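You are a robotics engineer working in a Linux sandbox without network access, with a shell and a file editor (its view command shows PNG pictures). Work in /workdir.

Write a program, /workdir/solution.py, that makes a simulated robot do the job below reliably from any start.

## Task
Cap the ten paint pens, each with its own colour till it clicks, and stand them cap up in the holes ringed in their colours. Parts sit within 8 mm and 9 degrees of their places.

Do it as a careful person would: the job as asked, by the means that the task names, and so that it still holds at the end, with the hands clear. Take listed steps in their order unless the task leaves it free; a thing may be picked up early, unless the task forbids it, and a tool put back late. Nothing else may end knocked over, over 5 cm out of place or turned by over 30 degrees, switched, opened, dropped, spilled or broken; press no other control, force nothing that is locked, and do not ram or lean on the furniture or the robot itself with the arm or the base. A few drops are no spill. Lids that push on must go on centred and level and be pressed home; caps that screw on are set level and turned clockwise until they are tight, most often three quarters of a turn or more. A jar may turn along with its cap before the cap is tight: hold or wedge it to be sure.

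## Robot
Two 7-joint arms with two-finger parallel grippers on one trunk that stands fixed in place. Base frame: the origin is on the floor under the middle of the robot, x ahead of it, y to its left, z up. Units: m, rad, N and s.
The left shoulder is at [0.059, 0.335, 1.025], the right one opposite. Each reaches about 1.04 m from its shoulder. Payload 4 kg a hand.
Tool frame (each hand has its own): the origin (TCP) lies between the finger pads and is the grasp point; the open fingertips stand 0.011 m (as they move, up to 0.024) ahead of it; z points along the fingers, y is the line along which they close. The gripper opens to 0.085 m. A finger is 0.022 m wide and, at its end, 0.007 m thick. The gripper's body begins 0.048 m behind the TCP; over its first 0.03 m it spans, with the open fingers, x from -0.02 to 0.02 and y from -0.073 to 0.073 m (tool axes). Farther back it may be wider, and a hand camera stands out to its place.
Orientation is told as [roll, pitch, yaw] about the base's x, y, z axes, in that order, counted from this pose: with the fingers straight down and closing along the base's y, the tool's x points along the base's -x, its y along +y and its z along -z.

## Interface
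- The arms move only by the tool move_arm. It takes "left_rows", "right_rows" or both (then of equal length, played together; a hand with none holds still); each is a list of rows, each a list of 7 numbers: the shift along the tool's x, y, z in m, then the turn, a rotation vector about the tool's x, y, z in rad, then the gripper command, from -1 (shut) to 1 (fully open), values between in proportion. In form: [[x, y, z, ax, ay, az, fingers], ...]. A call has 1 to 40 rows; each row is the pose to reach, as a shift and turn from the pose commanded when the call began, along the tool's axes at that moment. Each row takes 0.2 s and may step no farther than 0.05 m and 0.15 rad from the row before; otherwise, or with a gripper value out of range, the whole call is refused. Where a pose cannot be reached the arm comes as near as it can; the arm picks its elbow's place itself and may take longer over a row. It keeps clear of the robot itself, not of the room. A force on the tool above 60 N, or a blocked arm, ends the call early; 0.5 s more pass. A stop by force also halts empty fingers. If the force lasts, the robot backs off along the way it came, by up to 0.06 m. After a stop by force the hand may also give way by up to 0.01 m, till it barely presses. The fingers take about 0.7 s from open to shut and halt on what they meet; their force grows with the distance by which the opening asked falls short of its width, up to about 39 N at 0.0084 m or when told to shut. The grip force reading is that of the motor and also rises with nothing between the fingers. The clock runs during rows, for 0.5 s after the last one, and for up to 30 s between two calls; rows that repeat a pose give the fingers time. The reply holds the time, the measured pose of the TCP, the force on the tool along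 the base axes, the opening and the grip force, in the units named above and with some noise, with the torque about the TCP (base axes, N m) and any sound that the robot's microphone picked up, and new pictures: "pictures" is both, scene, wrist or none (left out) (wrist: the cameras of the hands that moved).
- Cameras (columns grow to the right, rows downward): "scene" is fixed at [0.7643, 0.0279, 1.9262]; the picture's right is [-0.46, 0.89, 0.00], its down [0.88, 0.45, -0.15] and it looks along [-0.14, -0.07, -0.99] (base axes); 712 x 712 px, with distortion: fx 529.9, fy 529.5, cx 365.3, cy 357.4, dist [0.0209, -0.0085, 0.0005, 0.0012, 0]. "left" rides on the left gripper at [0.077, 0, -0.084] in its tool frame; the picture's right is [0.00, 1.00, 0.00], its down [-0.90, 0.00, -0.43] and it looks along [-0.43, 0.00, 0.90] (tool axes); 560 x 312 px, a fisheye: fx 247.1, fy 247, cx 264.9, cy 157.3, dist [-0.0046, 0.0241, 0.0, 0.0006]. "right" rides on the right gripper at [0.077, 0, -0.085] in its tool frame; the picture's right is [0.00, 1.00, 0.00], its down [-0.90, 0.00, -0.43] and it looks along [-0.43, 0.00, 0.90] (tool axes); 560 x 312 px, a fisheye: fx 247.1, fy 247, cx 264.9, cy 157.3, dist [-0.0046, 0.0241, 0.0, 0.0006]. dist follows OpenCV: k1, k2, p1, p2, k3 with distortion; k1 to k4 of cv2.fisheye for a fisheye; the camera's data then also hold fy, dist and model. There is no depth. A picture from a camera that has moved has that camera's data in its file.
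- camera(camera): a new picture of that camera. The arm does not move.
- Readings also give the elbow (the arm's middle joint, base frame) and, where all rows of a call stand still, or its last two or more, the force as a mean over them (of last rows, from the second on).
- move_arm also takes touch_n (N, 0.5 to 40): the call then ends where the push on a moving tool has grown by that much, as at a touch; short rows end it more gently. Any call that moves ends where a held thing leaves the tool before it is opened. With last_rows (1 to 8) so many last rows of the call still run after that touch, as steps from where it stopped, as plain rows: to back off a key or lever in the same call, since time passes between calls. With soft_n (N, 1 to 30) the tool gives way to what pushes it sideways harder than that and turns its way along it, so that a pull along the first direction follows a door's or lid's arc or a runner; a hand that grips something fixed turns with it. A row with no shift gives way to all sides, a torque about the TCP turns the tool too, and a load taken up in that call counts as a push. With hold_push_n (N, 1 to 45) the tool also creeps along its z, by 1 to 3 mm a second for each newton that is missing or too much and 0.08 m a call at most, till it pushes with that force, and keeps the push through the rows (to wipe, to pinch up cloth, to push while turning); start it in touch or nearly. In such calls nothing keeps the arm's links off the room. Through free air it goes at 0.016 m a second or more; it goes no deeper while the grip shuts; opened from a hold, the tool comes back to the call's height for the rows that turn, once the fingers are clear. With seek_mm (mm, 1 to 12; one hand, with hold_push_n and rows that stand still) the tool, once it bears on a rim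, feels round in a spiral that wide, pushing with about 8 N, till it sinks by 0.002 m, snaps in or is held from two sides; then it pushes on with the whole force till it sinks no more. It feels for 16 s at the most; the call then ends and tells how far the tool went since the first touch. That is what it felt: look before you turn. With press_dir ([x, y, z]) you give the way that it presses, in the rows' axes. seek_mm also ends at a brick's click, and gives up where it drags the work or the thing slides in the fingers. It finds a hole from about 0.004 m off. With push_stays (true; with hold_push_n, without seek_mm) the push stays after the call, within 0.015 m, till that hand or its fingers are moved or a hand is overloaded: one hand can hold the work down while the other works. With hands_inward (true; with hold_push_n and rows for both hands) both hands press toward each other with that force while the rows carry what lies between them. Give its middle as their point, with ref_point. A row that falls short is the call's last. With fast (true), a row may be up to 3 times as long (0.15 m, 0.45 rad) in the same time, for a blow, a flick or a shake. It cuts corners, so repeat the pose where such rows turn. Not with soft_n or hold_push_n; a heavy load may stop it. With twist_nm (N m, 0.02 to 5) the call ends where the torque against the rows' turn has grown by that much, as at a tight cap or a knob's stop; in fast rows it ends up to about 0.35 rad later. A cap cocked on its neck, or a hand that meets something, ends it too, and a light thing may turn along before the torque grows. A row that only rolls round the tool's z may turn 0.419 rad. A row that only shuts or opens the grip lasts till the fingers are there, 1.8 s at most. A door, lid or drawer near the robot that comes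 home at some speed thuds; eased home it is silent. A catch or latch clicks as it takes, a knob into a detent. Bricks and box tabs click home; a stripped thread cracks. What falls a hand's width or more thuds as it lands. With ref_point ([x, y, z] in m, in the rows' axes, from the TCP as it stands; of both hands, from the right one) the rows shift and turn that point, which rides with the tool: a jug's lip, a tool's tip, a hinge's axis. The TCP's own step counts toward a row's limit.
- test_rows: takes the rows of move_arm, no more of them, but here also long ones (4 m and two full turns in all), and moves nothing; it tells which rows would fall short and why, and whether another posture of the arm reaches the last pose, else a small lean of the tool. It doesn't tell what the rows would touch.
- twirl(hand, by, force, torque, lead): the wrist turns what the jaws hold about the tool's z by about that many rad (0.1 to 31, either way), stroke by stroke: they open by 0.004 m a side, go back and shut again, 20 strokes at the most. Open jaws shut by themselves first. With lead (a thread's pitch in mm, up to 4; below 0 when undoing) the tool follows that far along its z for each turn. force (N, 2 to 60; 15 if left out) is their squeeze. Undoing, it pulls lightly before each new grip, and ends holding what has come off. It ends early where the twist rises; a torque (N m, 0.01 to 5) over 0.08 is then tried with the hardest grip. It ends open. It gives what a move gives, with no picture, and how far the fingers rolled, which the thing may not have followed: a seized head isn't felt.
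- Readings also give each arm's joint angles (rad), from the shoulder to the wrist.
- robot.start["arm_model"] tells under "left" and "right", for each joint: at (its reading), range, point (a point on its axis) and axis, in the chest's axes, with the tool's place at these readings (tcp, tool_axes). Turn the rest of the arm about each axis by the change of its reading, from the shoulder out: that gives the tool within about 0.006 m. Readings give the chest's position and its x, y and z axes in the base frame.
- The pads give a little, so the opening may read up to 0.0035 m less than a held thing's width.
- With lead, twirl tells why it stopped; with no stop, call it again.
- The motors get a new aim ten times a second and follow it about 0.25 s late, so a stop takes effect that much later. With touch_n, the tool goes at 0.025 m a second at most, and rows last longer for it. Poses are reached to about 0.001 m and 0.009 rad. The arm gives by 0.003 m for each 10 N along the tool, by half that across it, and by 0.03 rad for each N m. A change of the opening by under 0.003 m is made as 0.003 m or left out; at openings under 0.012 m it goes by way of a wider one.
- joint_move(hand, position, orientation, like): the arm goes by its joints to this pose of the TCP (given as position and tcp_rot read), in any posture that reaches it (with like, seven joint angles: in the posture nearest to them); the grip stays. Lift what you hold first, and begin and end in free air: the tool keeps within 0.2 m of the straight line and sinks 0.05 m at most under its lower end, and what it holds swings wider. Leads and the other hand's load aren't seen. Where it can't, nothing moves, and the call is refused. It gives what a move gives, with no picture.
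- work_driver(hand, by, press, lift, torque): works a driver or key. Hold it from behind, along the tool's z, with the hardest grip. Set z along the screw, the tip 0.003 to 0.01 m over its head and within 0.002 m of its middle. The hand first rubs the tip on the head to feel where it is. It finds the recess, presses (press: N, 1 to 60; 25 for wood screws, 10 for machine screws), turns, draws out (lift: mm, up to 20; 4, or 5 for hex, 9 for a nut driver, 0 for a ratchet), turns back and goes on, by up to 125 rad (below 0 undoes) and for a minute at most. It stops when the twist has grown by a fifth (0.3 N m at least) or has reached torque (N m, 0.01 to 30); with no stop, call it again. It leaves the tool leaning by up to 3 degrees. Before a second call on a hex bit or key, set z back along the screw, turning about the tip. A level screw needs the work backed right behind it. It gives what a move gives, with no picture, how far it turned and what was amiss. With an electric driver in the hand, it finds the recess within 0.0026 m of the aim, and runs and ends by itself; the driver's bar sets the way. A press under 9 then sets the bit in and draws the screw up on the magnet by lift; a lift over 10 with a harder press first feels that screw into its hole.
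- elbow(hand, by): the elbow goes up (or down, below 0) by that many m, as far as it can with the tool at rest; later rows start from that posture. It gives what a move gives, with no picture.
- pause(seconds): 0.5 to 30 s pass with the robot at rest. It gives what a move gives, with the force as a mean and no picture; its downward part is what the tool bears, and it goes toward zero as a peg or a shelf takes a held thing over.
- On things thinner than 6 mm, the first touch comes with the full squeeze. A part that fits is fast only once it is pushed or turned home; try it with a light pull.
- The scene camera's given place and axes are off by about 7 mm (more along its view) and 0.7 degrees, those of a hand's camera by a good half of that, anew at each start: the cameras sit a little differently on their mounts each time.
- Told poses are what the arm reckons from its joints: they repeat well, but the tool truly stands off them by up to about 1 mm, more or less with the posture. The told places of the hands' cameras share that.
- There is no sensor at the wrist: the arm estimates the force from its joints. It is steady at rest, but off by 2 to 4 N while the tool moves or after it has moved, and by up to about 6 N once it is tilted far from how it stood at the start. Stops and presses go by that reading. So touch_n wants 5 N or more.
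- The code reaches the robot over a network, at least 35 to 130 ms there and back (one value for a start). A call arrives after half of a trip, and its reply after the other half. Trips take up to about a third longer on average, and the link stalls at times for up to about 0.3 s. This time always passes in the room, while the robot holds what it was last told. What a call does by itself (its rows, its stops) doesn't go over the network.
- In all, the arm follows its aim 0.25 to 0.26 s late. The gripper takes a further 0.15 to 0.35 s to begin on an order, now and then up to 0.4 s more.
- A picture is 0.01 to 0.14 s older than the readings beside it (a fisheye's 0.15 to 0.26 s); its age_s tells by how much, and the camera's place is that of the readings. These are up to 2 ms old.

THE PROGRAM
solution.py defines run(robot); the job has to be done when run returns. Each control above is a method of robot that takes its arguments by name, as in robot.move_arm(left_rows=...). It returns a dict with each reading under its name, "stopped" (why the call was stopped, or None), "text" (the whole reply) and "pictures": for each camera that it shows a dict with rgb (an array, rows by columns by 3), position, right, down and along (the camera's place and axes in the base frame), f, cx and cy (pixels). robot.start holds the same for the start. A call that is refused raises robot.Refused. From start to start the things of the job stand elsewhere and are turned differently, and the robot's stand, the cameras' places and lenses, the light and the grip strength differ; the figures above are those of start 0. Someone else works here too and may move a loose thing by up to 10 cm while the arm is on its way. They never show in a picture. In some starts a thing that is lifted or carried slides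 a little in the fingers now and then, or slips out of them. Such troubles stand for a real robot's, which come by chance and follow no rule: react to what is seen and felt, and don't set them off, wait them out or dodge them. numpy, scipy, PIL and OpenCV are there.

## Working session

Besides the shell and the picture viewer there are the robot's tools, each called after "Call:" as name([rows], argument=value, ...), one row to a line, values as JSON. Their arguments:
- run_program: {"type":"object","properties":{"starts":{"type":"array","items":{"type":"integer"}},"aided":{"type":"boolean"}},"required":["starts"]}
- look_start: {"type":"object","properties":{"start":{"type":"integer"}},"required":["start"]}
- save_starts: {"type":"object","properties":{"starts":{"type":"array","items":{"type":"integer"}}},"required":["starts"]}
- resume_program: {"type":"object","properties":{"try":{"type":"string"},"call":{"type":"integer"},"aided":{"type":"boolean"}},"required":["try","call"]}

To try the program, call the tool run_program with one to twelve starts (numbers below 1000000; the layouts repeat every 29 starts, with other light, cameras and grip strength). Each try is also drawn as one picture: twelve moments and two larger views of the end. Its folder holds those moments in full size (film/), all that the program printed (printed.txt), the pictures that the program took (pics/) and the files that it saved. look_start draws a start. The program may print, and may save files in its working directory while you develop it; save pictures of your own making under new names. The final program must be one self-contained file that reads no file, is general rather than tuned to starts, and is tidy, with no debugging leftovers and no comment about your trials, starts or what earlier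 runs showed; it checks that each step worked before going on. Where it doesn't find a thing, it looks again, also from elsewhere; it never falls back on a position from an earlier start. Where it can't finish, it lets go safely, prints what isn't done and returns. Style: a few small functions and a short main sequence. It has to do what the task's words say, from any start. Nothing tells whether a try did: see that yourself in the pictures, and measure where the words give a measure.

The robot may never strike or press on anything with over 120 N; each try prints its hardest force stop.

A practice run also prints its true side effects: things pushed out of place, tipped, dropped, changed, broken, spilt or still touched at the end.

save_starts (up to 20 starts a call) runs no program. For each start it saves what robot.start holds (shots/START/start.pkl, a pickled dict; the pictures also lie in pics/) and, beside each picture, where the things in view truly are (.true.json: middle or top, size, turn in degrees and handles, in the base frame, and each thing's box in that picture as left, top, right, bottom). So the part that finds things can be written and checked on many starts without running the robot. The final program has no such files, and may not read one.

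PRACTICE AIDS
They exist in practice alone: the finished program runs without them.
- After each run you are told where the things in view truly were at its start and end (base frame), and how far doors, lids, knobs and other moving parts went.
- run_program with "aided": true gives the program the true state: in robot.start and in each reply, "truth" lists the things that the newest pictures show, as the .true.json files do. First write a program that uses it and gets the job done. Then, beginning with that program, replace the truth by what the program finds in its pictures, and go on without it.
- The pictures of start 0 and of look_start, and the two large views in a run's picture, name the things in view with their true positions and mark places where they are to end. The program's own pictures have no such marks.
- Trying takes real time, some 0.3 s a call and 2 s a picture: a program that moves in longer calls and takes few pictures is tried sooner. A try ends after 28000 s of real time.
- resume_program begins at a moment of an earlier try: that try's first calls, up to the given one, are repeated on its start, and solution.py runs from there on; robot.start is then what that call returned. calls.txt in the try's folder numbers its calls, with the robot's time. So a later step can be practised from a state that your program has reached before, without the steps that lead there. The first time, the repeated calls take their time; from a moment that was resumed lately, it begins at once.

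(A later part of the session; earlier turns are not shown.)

View /workdir/v/a.png

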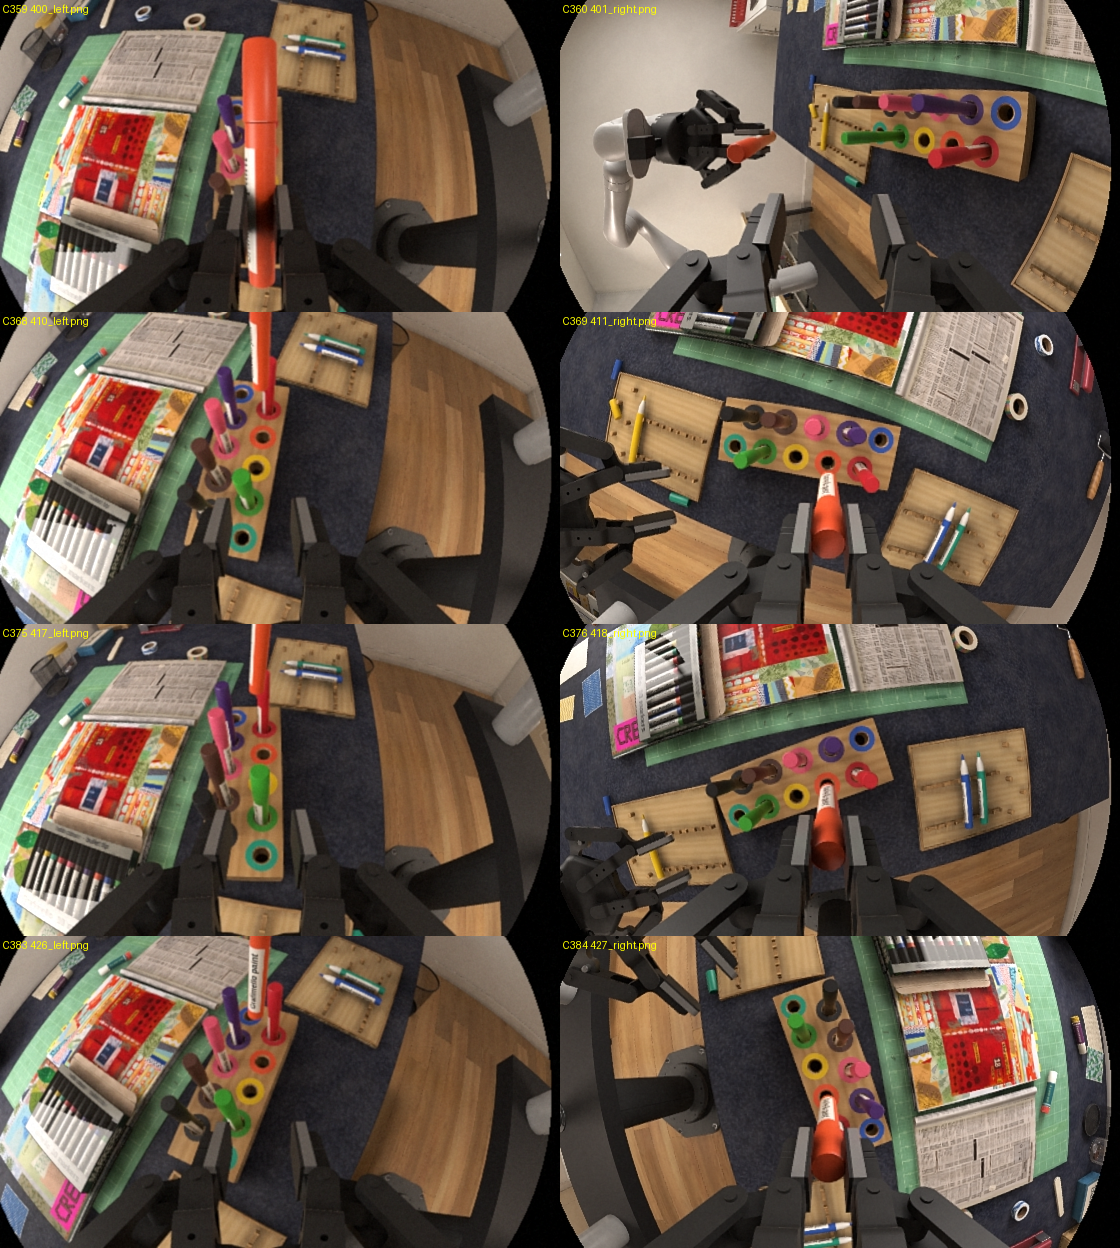

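```bash
cd /workdir; ls; md5sum sol.py solution.py final_v7.py; cat src/f_job.py
```

```text
base.py
c1.py
c2.py
c3.py
cache
ch1.py
ch2.py
ch3.py
ch4.py
ch5.py
ch6.py
ch7.py
cols.pkl
cols2.pkl
cp.py
ctx.sh
dbg.py
drops.py
e1.py
e2.py
e3.py
e4.py
e5.py
e6.py
e7.py
e8.py
edit.py
endview.py
ev_drop.py
ev_find.py
ev_hand.out
ev_hand.py
ev_near.py
exp.py
exp2.py
final_v6.py
final_v7.py
firstshort.py
fuzz.py
grips.py
holds.py
joints.pkl
jumps.py
kin.py
lg.sh
log.txt
mk.sh
mkcache.py
mock.py
model.py
outl.py
pics
pics.pkl
presses.py
probe1.py
probe2.py
probe3.py
probe4.py
probe5.py
runs
rv.py
seq.py
shots
show.py
slides.py
sol.py
sol_ev.py
solution.py
src
src_v1
src_v2
src_v3
src_v4
src_v5
src_v6
src_v7
start0
states.pkl
t1.py
t2.py
t25.py
t3.py
t30.py
t31.py
t32.py
t33.py
t34.py
t35.py
t36.py
t37.py
t38.py
t39.py
t4.py
t40.py
t41.py
t42.py
t43.py
t44.py
t45.py
t46.py
t47.py
t48.py
t49.py
t50.py
t51.py
t52.py
t53.py
t54.py
t55.py
t56.py
t57.py
t58.py
t60.py
t61.py
t62.py
t63.py
t64.py
tk.py
tv1.py
tv2.py
tv3.py
tv4.py
util.py
v
variants.py
vis0.py
widths.py
247d71fec3c2303e612968bb29810f85  sol.py
247d71fec3c2303e612968bb29810f85  solution.py
247d71fec3c2303e612968bb29810f85  final_v7.py

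# ---------------------------------------------------------------- the job

def clicked(reply):
    return 'snap' in str(reply.get('heard'))


class Job:
    def __init__(self, robot):
        self.rig, self.headings = Rig(robot), itertools.cycle((0, -25, 15))
        self.tolerance = np.inf  # the highest cost at which a grip is tried
        self.table = Table(front_edge([View(robot.start['pictures'][hand.name], hand) for hand in self.rig.hands]))

    def loads(self):
        return [hand.load for hand in self.rig.hands if hand.load]

    def travel(self, goals):
        """Takes the hands to their goals; a hand with no goal waits at its side of the table."""
        waits = {hand: aim((self.table.edge + 0.17, 0.42 * hand.side, 0.9 if hand.load else 1.0), 0, tilt=15)
                 for hand in self.rig.hands}
        goals = waits | goals
        self.rig.lift_elbows()
        for unwind in (any(hand.joints[5] < 0 for hand in goals), True):
            if unwind:
                rests = {hand: aim((0.58, 0.38 * hand.side, 1.12), 0) for hand in goals}
                self.rig.move(plan_routes(rests, self.table)[0], settle=1)
                self.rig.unwind()
            for routes in plan_routes(goals, self.table):
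                if not (short := self.rig.falling_short(routes)):
                    return self.rig.go(routes)
        for hand in short:
            hand.shunned.append(goals[hand])
        raise Setback(f'the {short[0].name} hand cannot reach its goal')

    def table_views(self, *hands):
        pieces = [piece for load in self.loads() for piece in load.pieces()]
        return [view.without(pieces, 3) for view in self.rig.look(*hands)]

    def survey(self):
        """Pictures of the whole work area, each time from other places."""
        views, heading = [], next(self.headings)
        for x, y in ((0.02, 0.38), (0.12, 0.18), (0.23, 0.36)):
            poses = {hand: aim((self.table.edge + x, y * hand.side, TABLE_Z), 0.25, heading * hand.side, 20)
                     for hand in self.rig.hands}
            self.travel({hand: hand.raised(pose, SAFE_Z if hand.load else 0) for hand, pose in poses.items()})
            views += self.table_views(*self.rig.hands)
        return views

    def prepare(self):
        """Calibrates both cameras on the stand's rings and finds everything."""
        stand = self.table.stand
        for _ in range(4):
            overview = self.survey()
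            stand.pose = slide(stand, self.table.guesses(stand, overview, *self.table.strip())[0], overview, 0.004)[0]
            views = []
            for distance, tilt, twist in ((0.13, 38, -85), (0.19, 42, 0), (0.13, 38, 85)):
                self.travel({hand: aim(stand.pose[:3, 3], distance, -70 * hand.side, tilt, twist * hand.side)
                             for hand in self.rig.hands})
                views += self.rig.look(*self.rig.hands)
            if solve_mounts(self.rig.hands, views + overview, stand):
                self.table.find_all(overview)
                return
        raise Setback('the stand was not seen well enough to calibrate the cameras')

    def locate(self, thing):
        """Looks again, from other places and farther round, while the thing or the stand is lost."""
        margins = [0.05, 0.1, 0.15]
        while lost := [item for item in (thing, self.table.stand) if item.pose is None]:
            if not margins:
                raise Hindrance(f'{lost[0]} is not to be seen')
            self.table.find_all(self.survey(), self.loads(), margins.pop(0))

    def sight_grip(self, hand, thing, station):
        """Hovers over a thing and plans the grip anew from a fresh picture; returns the grip and its opening."""
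        hand.opening = 0.036
        for looks in range(3):
            cost, grip, opening = plan_pick(hand, thing, self.table, station)
            hover = grip @ shift(z=-HOVER)
            if cost > self.tolerance:
                raise Hindrance(f'there is no room to grip {thing}')
            if looks and offset(hand.pose, hover, 0.045, 0.5) < 1:
                break
            self.travel({hand: hover})
            if looks < 2:
                self.table.refresh(thing, self.table_views(hand), self.loads())
        return grip, opening

    def grasp(self, hand, thing, station):
        """Shuts the fingers on a thing and lifts it."""
        self.locate(thing)
        grip, opening = self.sight_grip(hand, thing, station)
        hand.opening = opening
        self.rig.go({hand: [grip @ shift(z=-0.05), grip @ shift(z=-0.022)]})
        self.rig.move({hand: [grip]}, touch_n=8)
        if norm(hand.pose[:3, 3] - grip[:3, 3]) < 0.007:
            self.rig.fingers(hand, 0)
            if 0.011 < hand.width < 0.019 < opening < 0.04 or 0.035 < hand.width < 0.042 < opening:
                hand.take(thing, thing.pose)
                lifted = shift(z=0.02) @ hand.pose
                return self.rig.move({hand: [lifted, lifted @ shift(z=-0.06)]}, settle=1)
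            self.rig.fingers(hand, opening + 0.003)
        self.rig.move({hand: [hand.pose @ shift(z=-HOVER)]})
        hand.shunned.append(hand.pose)
        raise self.table.lose(thing, 'was missed')

    def pick(self, hand, thing, station=0.0):
        """Picks a thing up; what is caught by its ends or by the fingertips only is laid in the open and taken anew."""
        for _ in range(3):
            self.grasp(hand, thing, station)
            if -0.0012 < hand.width - 2 * (CAP_R if thing.kind == 'cap' else PEN_R) < 0.004:
                return
            self.put_down(hand)
        raise Setback(f'found no firm grip on {thing}')

    def release(self, hand, opening, retreat):
        hand.load = None
        self.rig.fingers(hand, opening)
        self.rig.move({hand: [hand.pose @ shift(z=-retreat)]}, settle=1)

    def put_down(self, hand):
        """Lays the load on a free patch of cloth; a pen that is held by its end changes hands first."""
        load = hand.load
        by_end = load.kind == 'capped pen' and abs(hand.hold[2, 0]) > 0.7
        if by_end and attempt(self.hand_over, hand, holds_across(-0.012, -0.03)):
            hand = self.rig.other(hand)
        if hand.load:
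            pose = plan_laying(hand, self.table)
            self.travel({hand: shift(z=0.08) @ pose})
            self.rig.go({hand: [shift(z=0.03) @ pose]})
            self.rig.move({hand: [shift(z=-0.002) @ pose]}, touch_n=7)
            load.pose = self.table.settled(load.pose)
            self.release(hand, hand.width + 0.012, HOVER)

    def check_holds(self, views):
        """Measures how each load sits in its fingers; it may have slid or swivelled there."""
        for hand in self.rig.hands:
            if hand.load:
                pose, match = fit_held(hand, views)
                if match < 0.22:
                    raise Setback(f'{hand.load} does not show in the {hand.name} hand')
                hand.take(hand.load, pose)

    def meet(self, holder, second, holds):
        """Brings the hands together and measures their loads; returns second's roll about the pen and its hold."""
        centre = np.clip(self.table.edge + 0.18, 0.64, 0.73), 0, 1.02
        cost, pen, show, roll, hold = plan_meeting(holder, second, holds, centre)
        if cost > 40:
            raise Hindrance(f'the hands cannot meet at {holder.load} with these grips')
        self.travel({holder: pen @ inv(holder.hold), second: pen @ show})
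        self.check_holds(self.rig.look(holder, second))
        return roll, hold

    def line_up(self, holder, second, grip):
        """Brings the second hand from beside the meeting place to where it can go straight to its grip."""
        start = lead_in(second, grip, holder.load.pose)
        self.rig.go({second: [beside(holder.pose, start), start]})

    def hand_over(self, giver, holds):
        pen, taker = giver.load, self.rig.other(giver)
        taker.opening = 0.044
        roll, hold = self.meet(giver, taker, holds)
        grip = pen.pose @ turn('x', roll) @ inv(hold)
        self.line_up(giver, taker, grip)
        self.rig.move({taker: [grip]}, settle=1)
        self.rig.fingers(taker, 0)
        if not 0.012 < taker.width < 0.021:
            self.release(taker, 0.044, HOVER)
            raise Setback(f'the {taker.name} hand missed {pen}')
        taker.take(pen, pen.pose)
        self.release(giver, 0.032, HOVER)

    def push_home(self, hand, home, pen):
        """Feels the cap onto the pen and pushes ever harder till it clicks; returns None, or how far short it stays."""
        inward, last = -pen.pose[:3, 0], home
        for push in (0.028, 0.040, 0.052):
            touch = self.rig.move({hand: [place(0.022 * inward) @ last]}, touch_n=9)
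            short, last = (home[:3, 3] - hand.pose[:3, 3]) @ inward, hand.pose
            depths = [*np.arange(0.006, push, 0.006), push, push, push / 2, 0.002]
            if clicked(touch):
                return None
            if not touch['stopped'] or short > 0.012:
                break
            if clicked(self.rig.move({hand: [place(depth * inward) @ last for depth in depths]})):
                return None
        return short

    def press_cap(self, pen_hand, cap_hand):
        pen, cap = pen_hand.load, cap_hand.load
        roll, _ = self.meet(pen_hand, cap_hand, [cap_hand.hold @ shift(x=-CAP_SEAT)])
        home, outward = pen.pose @ turn('x', roll) @ shift(x=CAP_SEAT) @ inv(cap_hand.hold), pen.pose[:3, 0]
        self.line_up(pen_hand, cap_hand, home)
        short = self.push_home(cap_hand, home, pen)
        if short is not None:
            self.rig.move({cap_hand: [place(0.06 * outward) @ home]})
            if short > 0.025:  # the nib met the closed end
                cap_hand.take(cap, cap.pose @ turn('y', 180))
            raise Setback(f'{cap} did not click; it stopped {short * 1000:.0f} mm short')
        pen.kind = 'capped pen'
        del self.table.caps[pen.colour]
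        self.release(cap_hand, 0.032, HOVER)

    def stand_pen(self, hand):
        pen, watcher, table = hand.load, self.rig.other(hand), self.table
        for _ in range(3):
            grip = plan_standing(hand, hand.hold, table, pen.colour)[1]
            seat = table.seat(pen.colour)
            self.travel({hand: shift(z=seat[2, 3] + 0.145 - (grip @ hand.hold)[2, 3]) @ grip,
                         watcher: plan_watch(watcher, seat[:3, 3] - (0, 0, PEN_HALF - HOLE_DEPTH), hand, grip)})
            self.check_holds(views := self.rig.look(watcher, hand))
            table.recheck(table.stand, [view.without(pen.pieces(), 2) for view in views])
            if norm(table.seat(pen.colour)[:2, 3] - pen.pose[:2, 3]) < 0.02:
                break
        grip = plan_standing(hand, hand.hold, table, pen.colour)[1]
        short = (grip @ hand.hold)[2, 3] - table.seat(pen.colour)[2, 3]
        above = shift(z=HOLE_DEPTH + 0.012 - short) @ grip
        self.rig.go({hand: [shift(z=0.145 - short) @ grip, above]})
        self.rig.move({hand: [shift(z=-0.006) @ grip]}, touch_n=7)
        if pen.pose[2, 3] - table.seat(pen.colour)[2, 3] > HOLE_DEPTH - 0.012:
            self.rig.move({hand: [shift(z=0.13) @ hand.pose]})
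            raise Setback(f'{pen} missed its hole')
        self.release(hand, 0.026, 0.06)
        table.stood.append(pen.colour)
        pen.pose = table.seat(pen.colour)
        if fit(pen.parts()[-1:], pen.pose, self.rig.look(watcher, hand), (0.002, 0.002, 0.002, 0, 0.03, 0.03))[1] < 0.2:
            self.rig.move({hand: [shift(z=0.06) @ hand.pose]})
            table.stood.remove(pen.colour)
            raise table.lose(pen, 'does not stand in its hole')

    def easiest(self, thing, station=0.0):
        """The cost of picking a thing up with the better hand, and that hand."""
        return cheapest((plan_pick(hand, thing, self.table, station)[0], hand) for hand in self.rig.hands)

    def fetch_pen(self, hand, pen):
        other = self.rig.other(hand)
        if self.rig.holder(pen) is None:
            self.locate(pen)
            if plan_pick(hand, pen, self.table, -0.012)[0] < plan_pick(other, pen, self.table, -0.033)[0] + 2:
                self.pick(hand, pen, -0.012)
            else:
                if other.load:
                    self.put_down(other)
                self.pick(other, pen, -0.033)
        if other.load is pen:
            self.hand_over(other, holds_across(0.004, -0.045))

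    def check_mouth(self, hand):
        """Sees whether the end of the held cap that faces the camera is the dark mouth or the closed end."""
        cap, view = hand.load, self.rig.look(hand)[0]
        pose, _ = fit(cap.parts(), cap.pose, [view], (0.002, 0.0005, 0.002, 0, 0.03, 0.005))
        end = np.sign((inv(pose) @ view.pose[:, 3])[0]) * CAP_HALF
        rings = apply(pose, rod((end, 0.0035), (end, 0.007))).reshape(2, -1, 3)
        inside, rim = np.log(view.sample(view.rgb, rings).sum(-1) + 10)
        hollow = np.percentile(rim, 40) - np.percentile(inside, 15) > 0.24
        if hollow == (end > 0):
            hand.take(cap, cap.pose @ turn('y', 180))

    def cap_pen(self, pen, cap):
        self.locate(cap)
        cap_hand = self.rig.holder(cap) or self.easiest(cap)[1]
        pen_hand = self.rig.other(cap_hand)
        self.fetch_pen(pen_hand, pen)
        if cap_hand.load is None:
            self.pick(cap_hand, cap)
            self.check_mouth(cap_hand)
        self.press_cap(pen_hand, cap_hand)

    def regrip(self, pen):
        """Passes a capped pen between the hands till one has it by the cap in a way that can stand it."""
        tops = [hold_at(0.057, 0.009, 90 - tilt) for tilt in (0, 15, 25, 35, 45, 55)]
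        for _ in range(5):
            holder = self.rig.holder(pen)
            by_cap = holder.station() > 0.04
            if by_cap and holder.width < 0.01565:  # it has the thinner barrel, so the cap is at the other end
                holder.take(pen, pen.pose @ shift(x=CAP_SEAT + CAP_HALF - PEN_HALF) @ turn('y', 180))
            elif by_cap and plan_standing(holder, holder.hold, self.table, pen.colour)[0] < 8:
                return holder
            own, other = ([plan_standing(hand, hold, self.table, pen.colour)[0] for hold in tops]
                          for hand in (holder, self.rig.other(holder)))
            if not by_cap and min(other) < max(5, min(own)):
                self.hand_over(holder, [tops[np.argmin(other)]])
            else:
                self.hand_over(holder, holds_across(0.018, 0.004, -0.045))
        raise Setback(f'found no grip to stand {pen}')

    def finish_pen(self, colour):
        """Takes one pen from whatever state it is in to its hole."""
        pen = self.table.pens[colour]
        for hand in self.rig.hands:
            if hand.load and hand.load.colour != colour:
                self.put_down(hand)
            elif hand.load:
                hand.shunned.append(hand.pose)
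        if pen.kind == 'pen':
            self.cap_pen(pen, self.table.caps[colour])
        self.locate(pen)
        if self.rig.holder(pen) is None:
            self.pick(self.easiest(pen, -0.012)[1], pen, -0.012)
        self.stand_pen(self.regrip(pen))
        for hand in self.rig.hands:
            hand.shunned.clear()

    def difficulty(self, colour):
        """Low where the cap is easy to take, or where standing pens would later be in the way."""
        things = [thing for thing in (self.table.pens[colour], self.table.caps.get(colour)) if thing]
        if any(thing.pose is None for thing in [*things, self.table.stand]):
            return np.inf
        room = min(norm(self.table.holes()[:, :2] - thing.pose[:2, 3], axis=1).min() for thing in things)
        return self.easiest(things[-1])[0] + 40 * min(room, 0.15)

    def let_go(self):
        """Lays down whatever is held and parks the hands."""
        for hand in self.rig.hands:
            if hand.load:
                self.put_down(hand)
        self.travel({})
```

```bash
cd /workdir; cat src/d_table.py src/g_run.py
```

```text
# ---------------------------------------------------------------- the table

class Table:
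    """What is known of the things. A thing's pose is None while it is lost."""

    def __init__(self, edge):
        self.edge = edge
        self.stand, self.trays = Thing('stand'), [Thing('tray'), Thing('tray')]
        self.pens = {colour: Thing('pen', colour) for colour in PAINTS}
        self.caps = {colour: Thing('cap', colour) for colour in PAINTS}
        self.stood = []

    def things(self, but=()):
        every = [self.stand, *self.trays, *self.pens.values(), *self.caps.values()]
        return [thing for thing in every if thing.pose is not None and thing not in but]

    def balls(self, but=()):
        return np.vstack([np.zeros((0, 4))] + [thing.balls() for thing in self.things(but)])

    def floor(self, point):
        """The height of what lies under a point."""
        tops = [(tray, TRAY_HALF, TRAY_FLOOR) for tray in self.trays] + [(self.stand, STAND_HALF, STAND_HEIGHT)]
        return TABLE_Z + max([0] + [height for thing, half, height in tops if thing.pose is not None
                                    and (np.abs((inv(thing.pose) @ (*point[:3], 1))[:2]) < half).all()])

    def resting(self, pose, height):
        """The pose moved up or down to this height over what lies under it."""
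        return shift(z=self.floor(pose[:3, 3]) + height - pose[2, 3]) @ pose

    def settled(self, pose, upright=False):
        """The nearest pose in which a rod lies on what is under it, or a cap stands there."""
        level = place(pose[:3, 3]) @ turn('z', np.degrees(np.arctan2(pose[1, 0], pose[0, 0])))
        return self.resting(level, CAP_HALF) @ turn('y', -90) if upright else self.resting(level, CAP_R)

    def holes(self):
        return apply(self.stand.pose, np.array(list(HOLES.values())))

    def seat(self, colour):
        """The pose of a pen that stands in its hole."""
        return self.stand.pose @ place(HOLES[colour]) @ shift(z=PEN_HALF - HOLE_DEPTH) @ turn('y', -90)

    def strip(self, margin=0.0):
        """The low and high corner of the stretch of cloth along the table's front where the work lies."""
        front, back, side = self.edge - min(margin, 0.005), self.edge + 0.29 + margin, 0.62 + margin
        return np.array([front, -side]), np.array([back, side])

    def guesses(self, thing, views, low, high):
        """Poses between low and high in which the thing may rest."""
        if thing.kind == 'stand':
            return scan(thing.parts(), views, TABLE_Z + STAND_HEIGHT, low, high, np.arange(0, 360, 4), 1)
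        if thing.kind == 'tray':
            return scan(thing.parts(), views, TABLE_Z, low, high, np.arange(-40, 41, 4), 1)
        if thing.kind == 'cap':
            end = [((thing.colour,), rod((0, CAP_R))[:, ::-1])]
            lying = scan(thing.parts(), views, TABLE_Z + 0.011, low, high, np.arange(0, 180, 15), 4)
            standing = scan(end, views, TABLE_Z + 0.036, low, high, [0], 3)
            return [self.settled(pose) for pose in lying] + [self.settled(pose, upright=True) for pose in standing]
        poses = scan(thing.parts(), views, TABLE_Z + 0.018, low, high, np.arange(0, 360, 6), 3)
        in_tray = [self.floor(pose[:3, 3]) == TABLE_Z + TRAY_FLOOR for pose in poses]
        return list(map(self.resting, poses, np.where(in_tray, RACK_HEIGHT - TRAY_FLOOR, CAP_R)))

    def unhidden(self, thing, views, height=TABLE_Z):
        """The views without what might be mistaken for a thing at this height."""
        hiders = [pen for pen in self.pens.values()
                  if pen.colour in self.stood or (thing.kind, thing.colour) == ('cap', pen.colour)]
        if thing is not self.stand and height < TABLE_Z + STAND_HEIGHT:
            hiders.append(self.stand)
        pieces = [piece for other in hiders if other.pose is not None for piece in other.pieces()]
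        return [view.without(pieces, 1) for view in views]

    def put(self, thing, pose):
        thing.pose = pose
        if thing is self.stand and pose is not None:
            for colour in self.stood:
                self.pens[colour].pose = self.seat(colour)

    def lose(self, thing, reason):
        """Notes that a thing is not where it was thought to be."""
        thing.misses, thing.pose = (*thing.misses, thing.pose[:2, 3]), None
        return Setback(f'{thing} {reason}')

    def doubt(self, thing, pose):
        """What speaks against a find at this pose: clutter behind the strip, a miss there, a ring or another thing."""
        misses = sum(norm(pose[:2, 3] - miss) < 0.02 for miss in thing.misses)
        doubt = 0.12 * (pose[0, 3] > self.strip()[1][0]) + 0.08 * misses
        if thing.colour:
            others, own = self.balls(but=[thing, self.stand, *self.trays]), replace(thing, pose=pose).balls()
            doubt += 0.3 * (norm(others[:, None, :3] - own[:, :3], axis=2) < 0.008).any()
            if self.stand.pose is not None:
                doubt += 0.2 * (norm(pose[:2, 3] - self.seat(thing.colour)[:2, 3]) < 0.018)
        return doubt

    def fallen(self, thing, views, low, high):
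        """Poses with their match in which a thing may have come to rest on other things or on the stand."""
        searches = [(TABLE_Z + height, low, high) for height in (0.012, 0.03)]
        if self.stand.pose is not None:
            middle = self.stand.pose[:2, 3]
            searches.append((TABLE_Z + STAND_HEIGHT + CAP_R, middle - 0.13, middle + 0.13))
        for height, *area in searches:
            shown = self.unhidden(thing, views, height)
            for guess in scan(thing.parts(), shown, height, *area, np.arange(0, 360, 15 if thing.kind == 'cap' else 6)):
                if height < TABLE_Z + STAND_HEIGHT:
                    pose, match = tumble(thing, tumble(thing, guess, shown, 0.004)[0], shown, 0.002)
                    yield pose, match - 0.03
                elif self.floor(guess[:3, 3]) == TABLE_Z + STAND_HEIGHT:
                    yield slide(thing, slide(thing, guess, shown, 0.004)[0], shown, 0.0015)

    def find(self, thing, views, low, high, lost=False):
        """Looks for a thing between low and high; sets its pose, or None."""
        shown = self.unhidden(thing, views)
        finds = [slide(thing, guess, shown, 0.004) for guess in self.guesses(thing, shown, low, high)]
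        if thing.pose is not None:
            pose, match = slide(thing, thing.pose, self.unhidden(thing, views, thing.pose[2, 3]), 0.004)
            finds.append((pose, match + 0.08))
        if lost:
            finds += self.fallen(thing, views, low, high)
        pose = max(finds, key=lambda find: find[1] - 2 * self.doubt(thing, find[0]))[0]
        shown, upright = self.unhidden(thing, views, pose[2, 3]), abs(pose[2, 0]) > 0.85
        pose, match = slide(thing, self.settled(pose, upright) if upright else pose, shown, 0.0015)
        if thing.colour and not upright:
            propped = tumble(thing, pose, shown, 0.003)
            if propped[1] > match + (0.03 if lost else 0.1):
                pose, match = propped
        self.put(thing, pose if match - self.doubt(thing, pose) > 0.42 else None)

    def recheck(self, thing, views):
        """Confirms and refines a thing's pose from close by."""
        views = self.unhidden(thing, views, thing.pose[2, 3])
        pose, match = slide(thing, slide(thing, thing.pose, views, 0.004)[0], views, 0.0015)
        if match - self.doubt(thing, pose) < 0.3:
            raise self.lose(thing, 'is not where it was')
        self.put(thing, pose)

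    def refresh(self, thing, views, but):
        """Brings a thing and its neighbours up to date."""
        for other in self.things(but=[thing, *but]):
            gap = norm(other.balls()[:, :3] - thing.pose[:3, 3], axis=1).min()
            if other.kind in ('cap', 'tray') and gap < 0.05:
                pose, match = slide(other, other.pose, views, 0.0015)
                other.pose = pose if match > 0.5 else other.pose
            elif other is self.stand and gap < 0.15:
                holes_in_view = sum(view.shows(self.holes()[None]).sum() for view in views)
                if holes_in_view > 3 and slide(other, other.pose, self.unhidden(other, views), 0.002)[1] < 0.15:
                    raise self.lose(other, 'has been moved')
        self.recheck(thing, views)

    def find_all(self, views, but=(), margin=0.0):
        self.find(self.stand, views, *self.strip())
        for tray, side in zip(self.trays, (1, -1)):
            self.find(tray, views, (self.edge + 0.04, 0.3 * side - 0.25), (self.edge + 0.27, 0.3 * side + 0.25))
        for thing in [*self.pens.values(), *self.caps.values()]:
            if thing not in but and thing.colour not in self.stood:
                lost = margin > 0 and thing.pose is None
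                self.find(thing, views, *self.strip(margin * lost), lost)


def fit_lying(thing, guess, views, spread):
    """Fits a thing on the table; a pen may have rolled its label to the top."""
    finds = [fit(thing.parts(), guess, views, spread, 0.002, lying=True)]
    if 'pen' in thing.kind and finds[0][1] < 0.55:
        finds.append(fit(thing.parts(label_up=True), guess, views, spread, 0.002, lying=True))
    return max(finds, key=lambda find: find[1])


def slide(thing, guess, views, error):
    """Fits a thing that rests on a level surface, where it can only shift and swivel."""
    up, size = np.abs(guess[2, :3]) > 0.7, {'cap': 0.03, 'stand': 0.2, 'tray': 0.2}.get(thing.kind, 0.1)
    return fit_lying(thing, guess, views, np.r_[error * ~up, error / size * up * (0, 1, 1)])


def tumble(thing, guess, views, error):
    """Fits a cap or pen that may be propped up on something."""
    size = 0.03 if thing.kind == 'cap' else 0.1
    return fit_lying(thing, guess, views, error * np.array([1, 1, 2, 0, 2.5 / size, 1 / size]))


def fit_held(hand, views):
    """Fits a hand's load, which most likely sits as it did, but may have slid or swivelled between the pads.

    Returns its pose and the match.
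    """
    load, pads = hand.load, hand.pose @ shift(z=TIP - 0.01)
    parts, points = load.parts(), np.vstack([points for _, points in load.parts()])
    best = fit(parts, load.pose, views, (0.0015, 0.0005, 0.0015, 0, 0.025, 0.005), 0.01)
    for angle, depth in itertools.product((0, -10, 10, -22, 22, -36, 36), (0, -0.012, 0.012)):
        if (abs(angle) <= 10 and not depth) or best[1] < 0.4:
            guess = pads @ shift(z=depth) @ turn('y', angle) @ inv(pads) @ load.pose
            pose, _ = fit(parts, guess, views, (0.005, 0.0003, 0.005, 0, 0.06, 0.003))
            pose, match = fit(parts, pose, views, (0.001, 0.0005, 0.001, 0, 0.02, 0.005))
            slid = norm(apply(pose - load.pose, points), axis=1).mean()
            best = max(best, (pose, match - min(8 * slid, 0.06)), key=lambda found: found[1])
    return best


def ring_sightings(view, stand):
    """Where the view shows the middles of the stand's rings: pairs of a place on the stand and a pixel."""
    guess = scan(stand.parts(), [view], stand.pose[2, 3], stand.pose[:2, 3] - 0.03, stand.pose[:2, 3] + 0.03,
                 np.degrees(steps(stand.pose)[5]) + np.arange(-4, 5, 2), 1)[0]
    pose = fit(stand.parts(), guess, [view], (0.003, 0.003, 0.003, 0.01, 0.01, 0.02))[0]
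    for (looks, points), hole in zip(stand.parts(), HOLES.values()):
        if view.shows(apply(pose, (points - hole) * 1.3 + hole)[None]).all():
            ring, match = fit([(looks, points - hole)], pose @ place(hole), [view], (0.001, 0.001, 0, 0, 0, 0))
            if match > 0.5:
                yield hole, view.pixels(ring[None, :3, 3])[0]


def solve_mounts(hands, views, stand):
    """Corrects where the cameras sit on the hands, so that all views agree on the stand; tells whether they do."""
    sightings = [(view, *map(np.array, zip(*seen))) for view in views if (seen := list(ring_sightings(view, stand)))]
    if any(sum(len(holes) for view, holes, _ in sightings if view.hand is hand) < 12 for hand in hands):
        return False
    level = place((*stand.pose[:2, 3], TABLE_Z + STAND_HEIGHT), (0, 0, steps(stand.pose)[5]))
    expected = np.array([(1, 1, 0.0015, 0.01, 0.01, 1)] + [(0.004,) * 3 + (0.007,) * 3] * 2).ravel()

    def misses(x):
        moved, *mounts = place(*np.split(x.reshape(3, 6), 2, axis=1))
        errors = [view.pixels(apply(level @ moved, holes), view.told @ mounts[hands.index(view.hand)]) - pixels
                  for view, holes, pixels in sightings]
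        return np.r_[np.vstack(errors).ravel(), 0.5 * x / expected]

    best = least_squares(misses, np.zeros(18), x_scale=0.01, loss='soft_l1', f_scale=0.5)
    if best.fun[:-18].std() > 0.8:
        return False
    moved, hands[0].mount, hands[1].mount = place(*np.split(best.x.reshape(3, 6), 2, axis=1))
    stand.pose = level @ moved
    return True



def attempt(step, *arguments, tries=1):
    """Tries a step till it works; tells whether it did."""
    for _ in range(tries):
        try:
            step(*arguments)
            return True
        except Setback as setback:
            print('Setback:', setback)
            if isinstance(setback, Hindrance):
                break
    return False


def run(robot):
    job, rounds = Job(robot), dict.fromkeys(PAINTS, 0)
    if attempt(job.prepare, tries=2):
        while todo := [colour for colour in PAINTS if colour not in job.table.stood and rounds[colour] < 4]:
            colour = min(todo, key=lambda colour: (rounds[colour], job.difficulty(colour)))
            rounds[colour] += 1
            job.tolerance = 12 * rounds[colour] ** 2
            if not attempt(job.finish_pen, colour, tries=4):
                attempt(job.let_go, tries=3)
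    attempt(job.let_go, tries=3)
    undone = [colour for colour in PAINTS if colour not in job.table.stood]
    print('Not done: ' + ', '.join(undone) if undone else 'All ten pens are capped and stand in their holes.')
```

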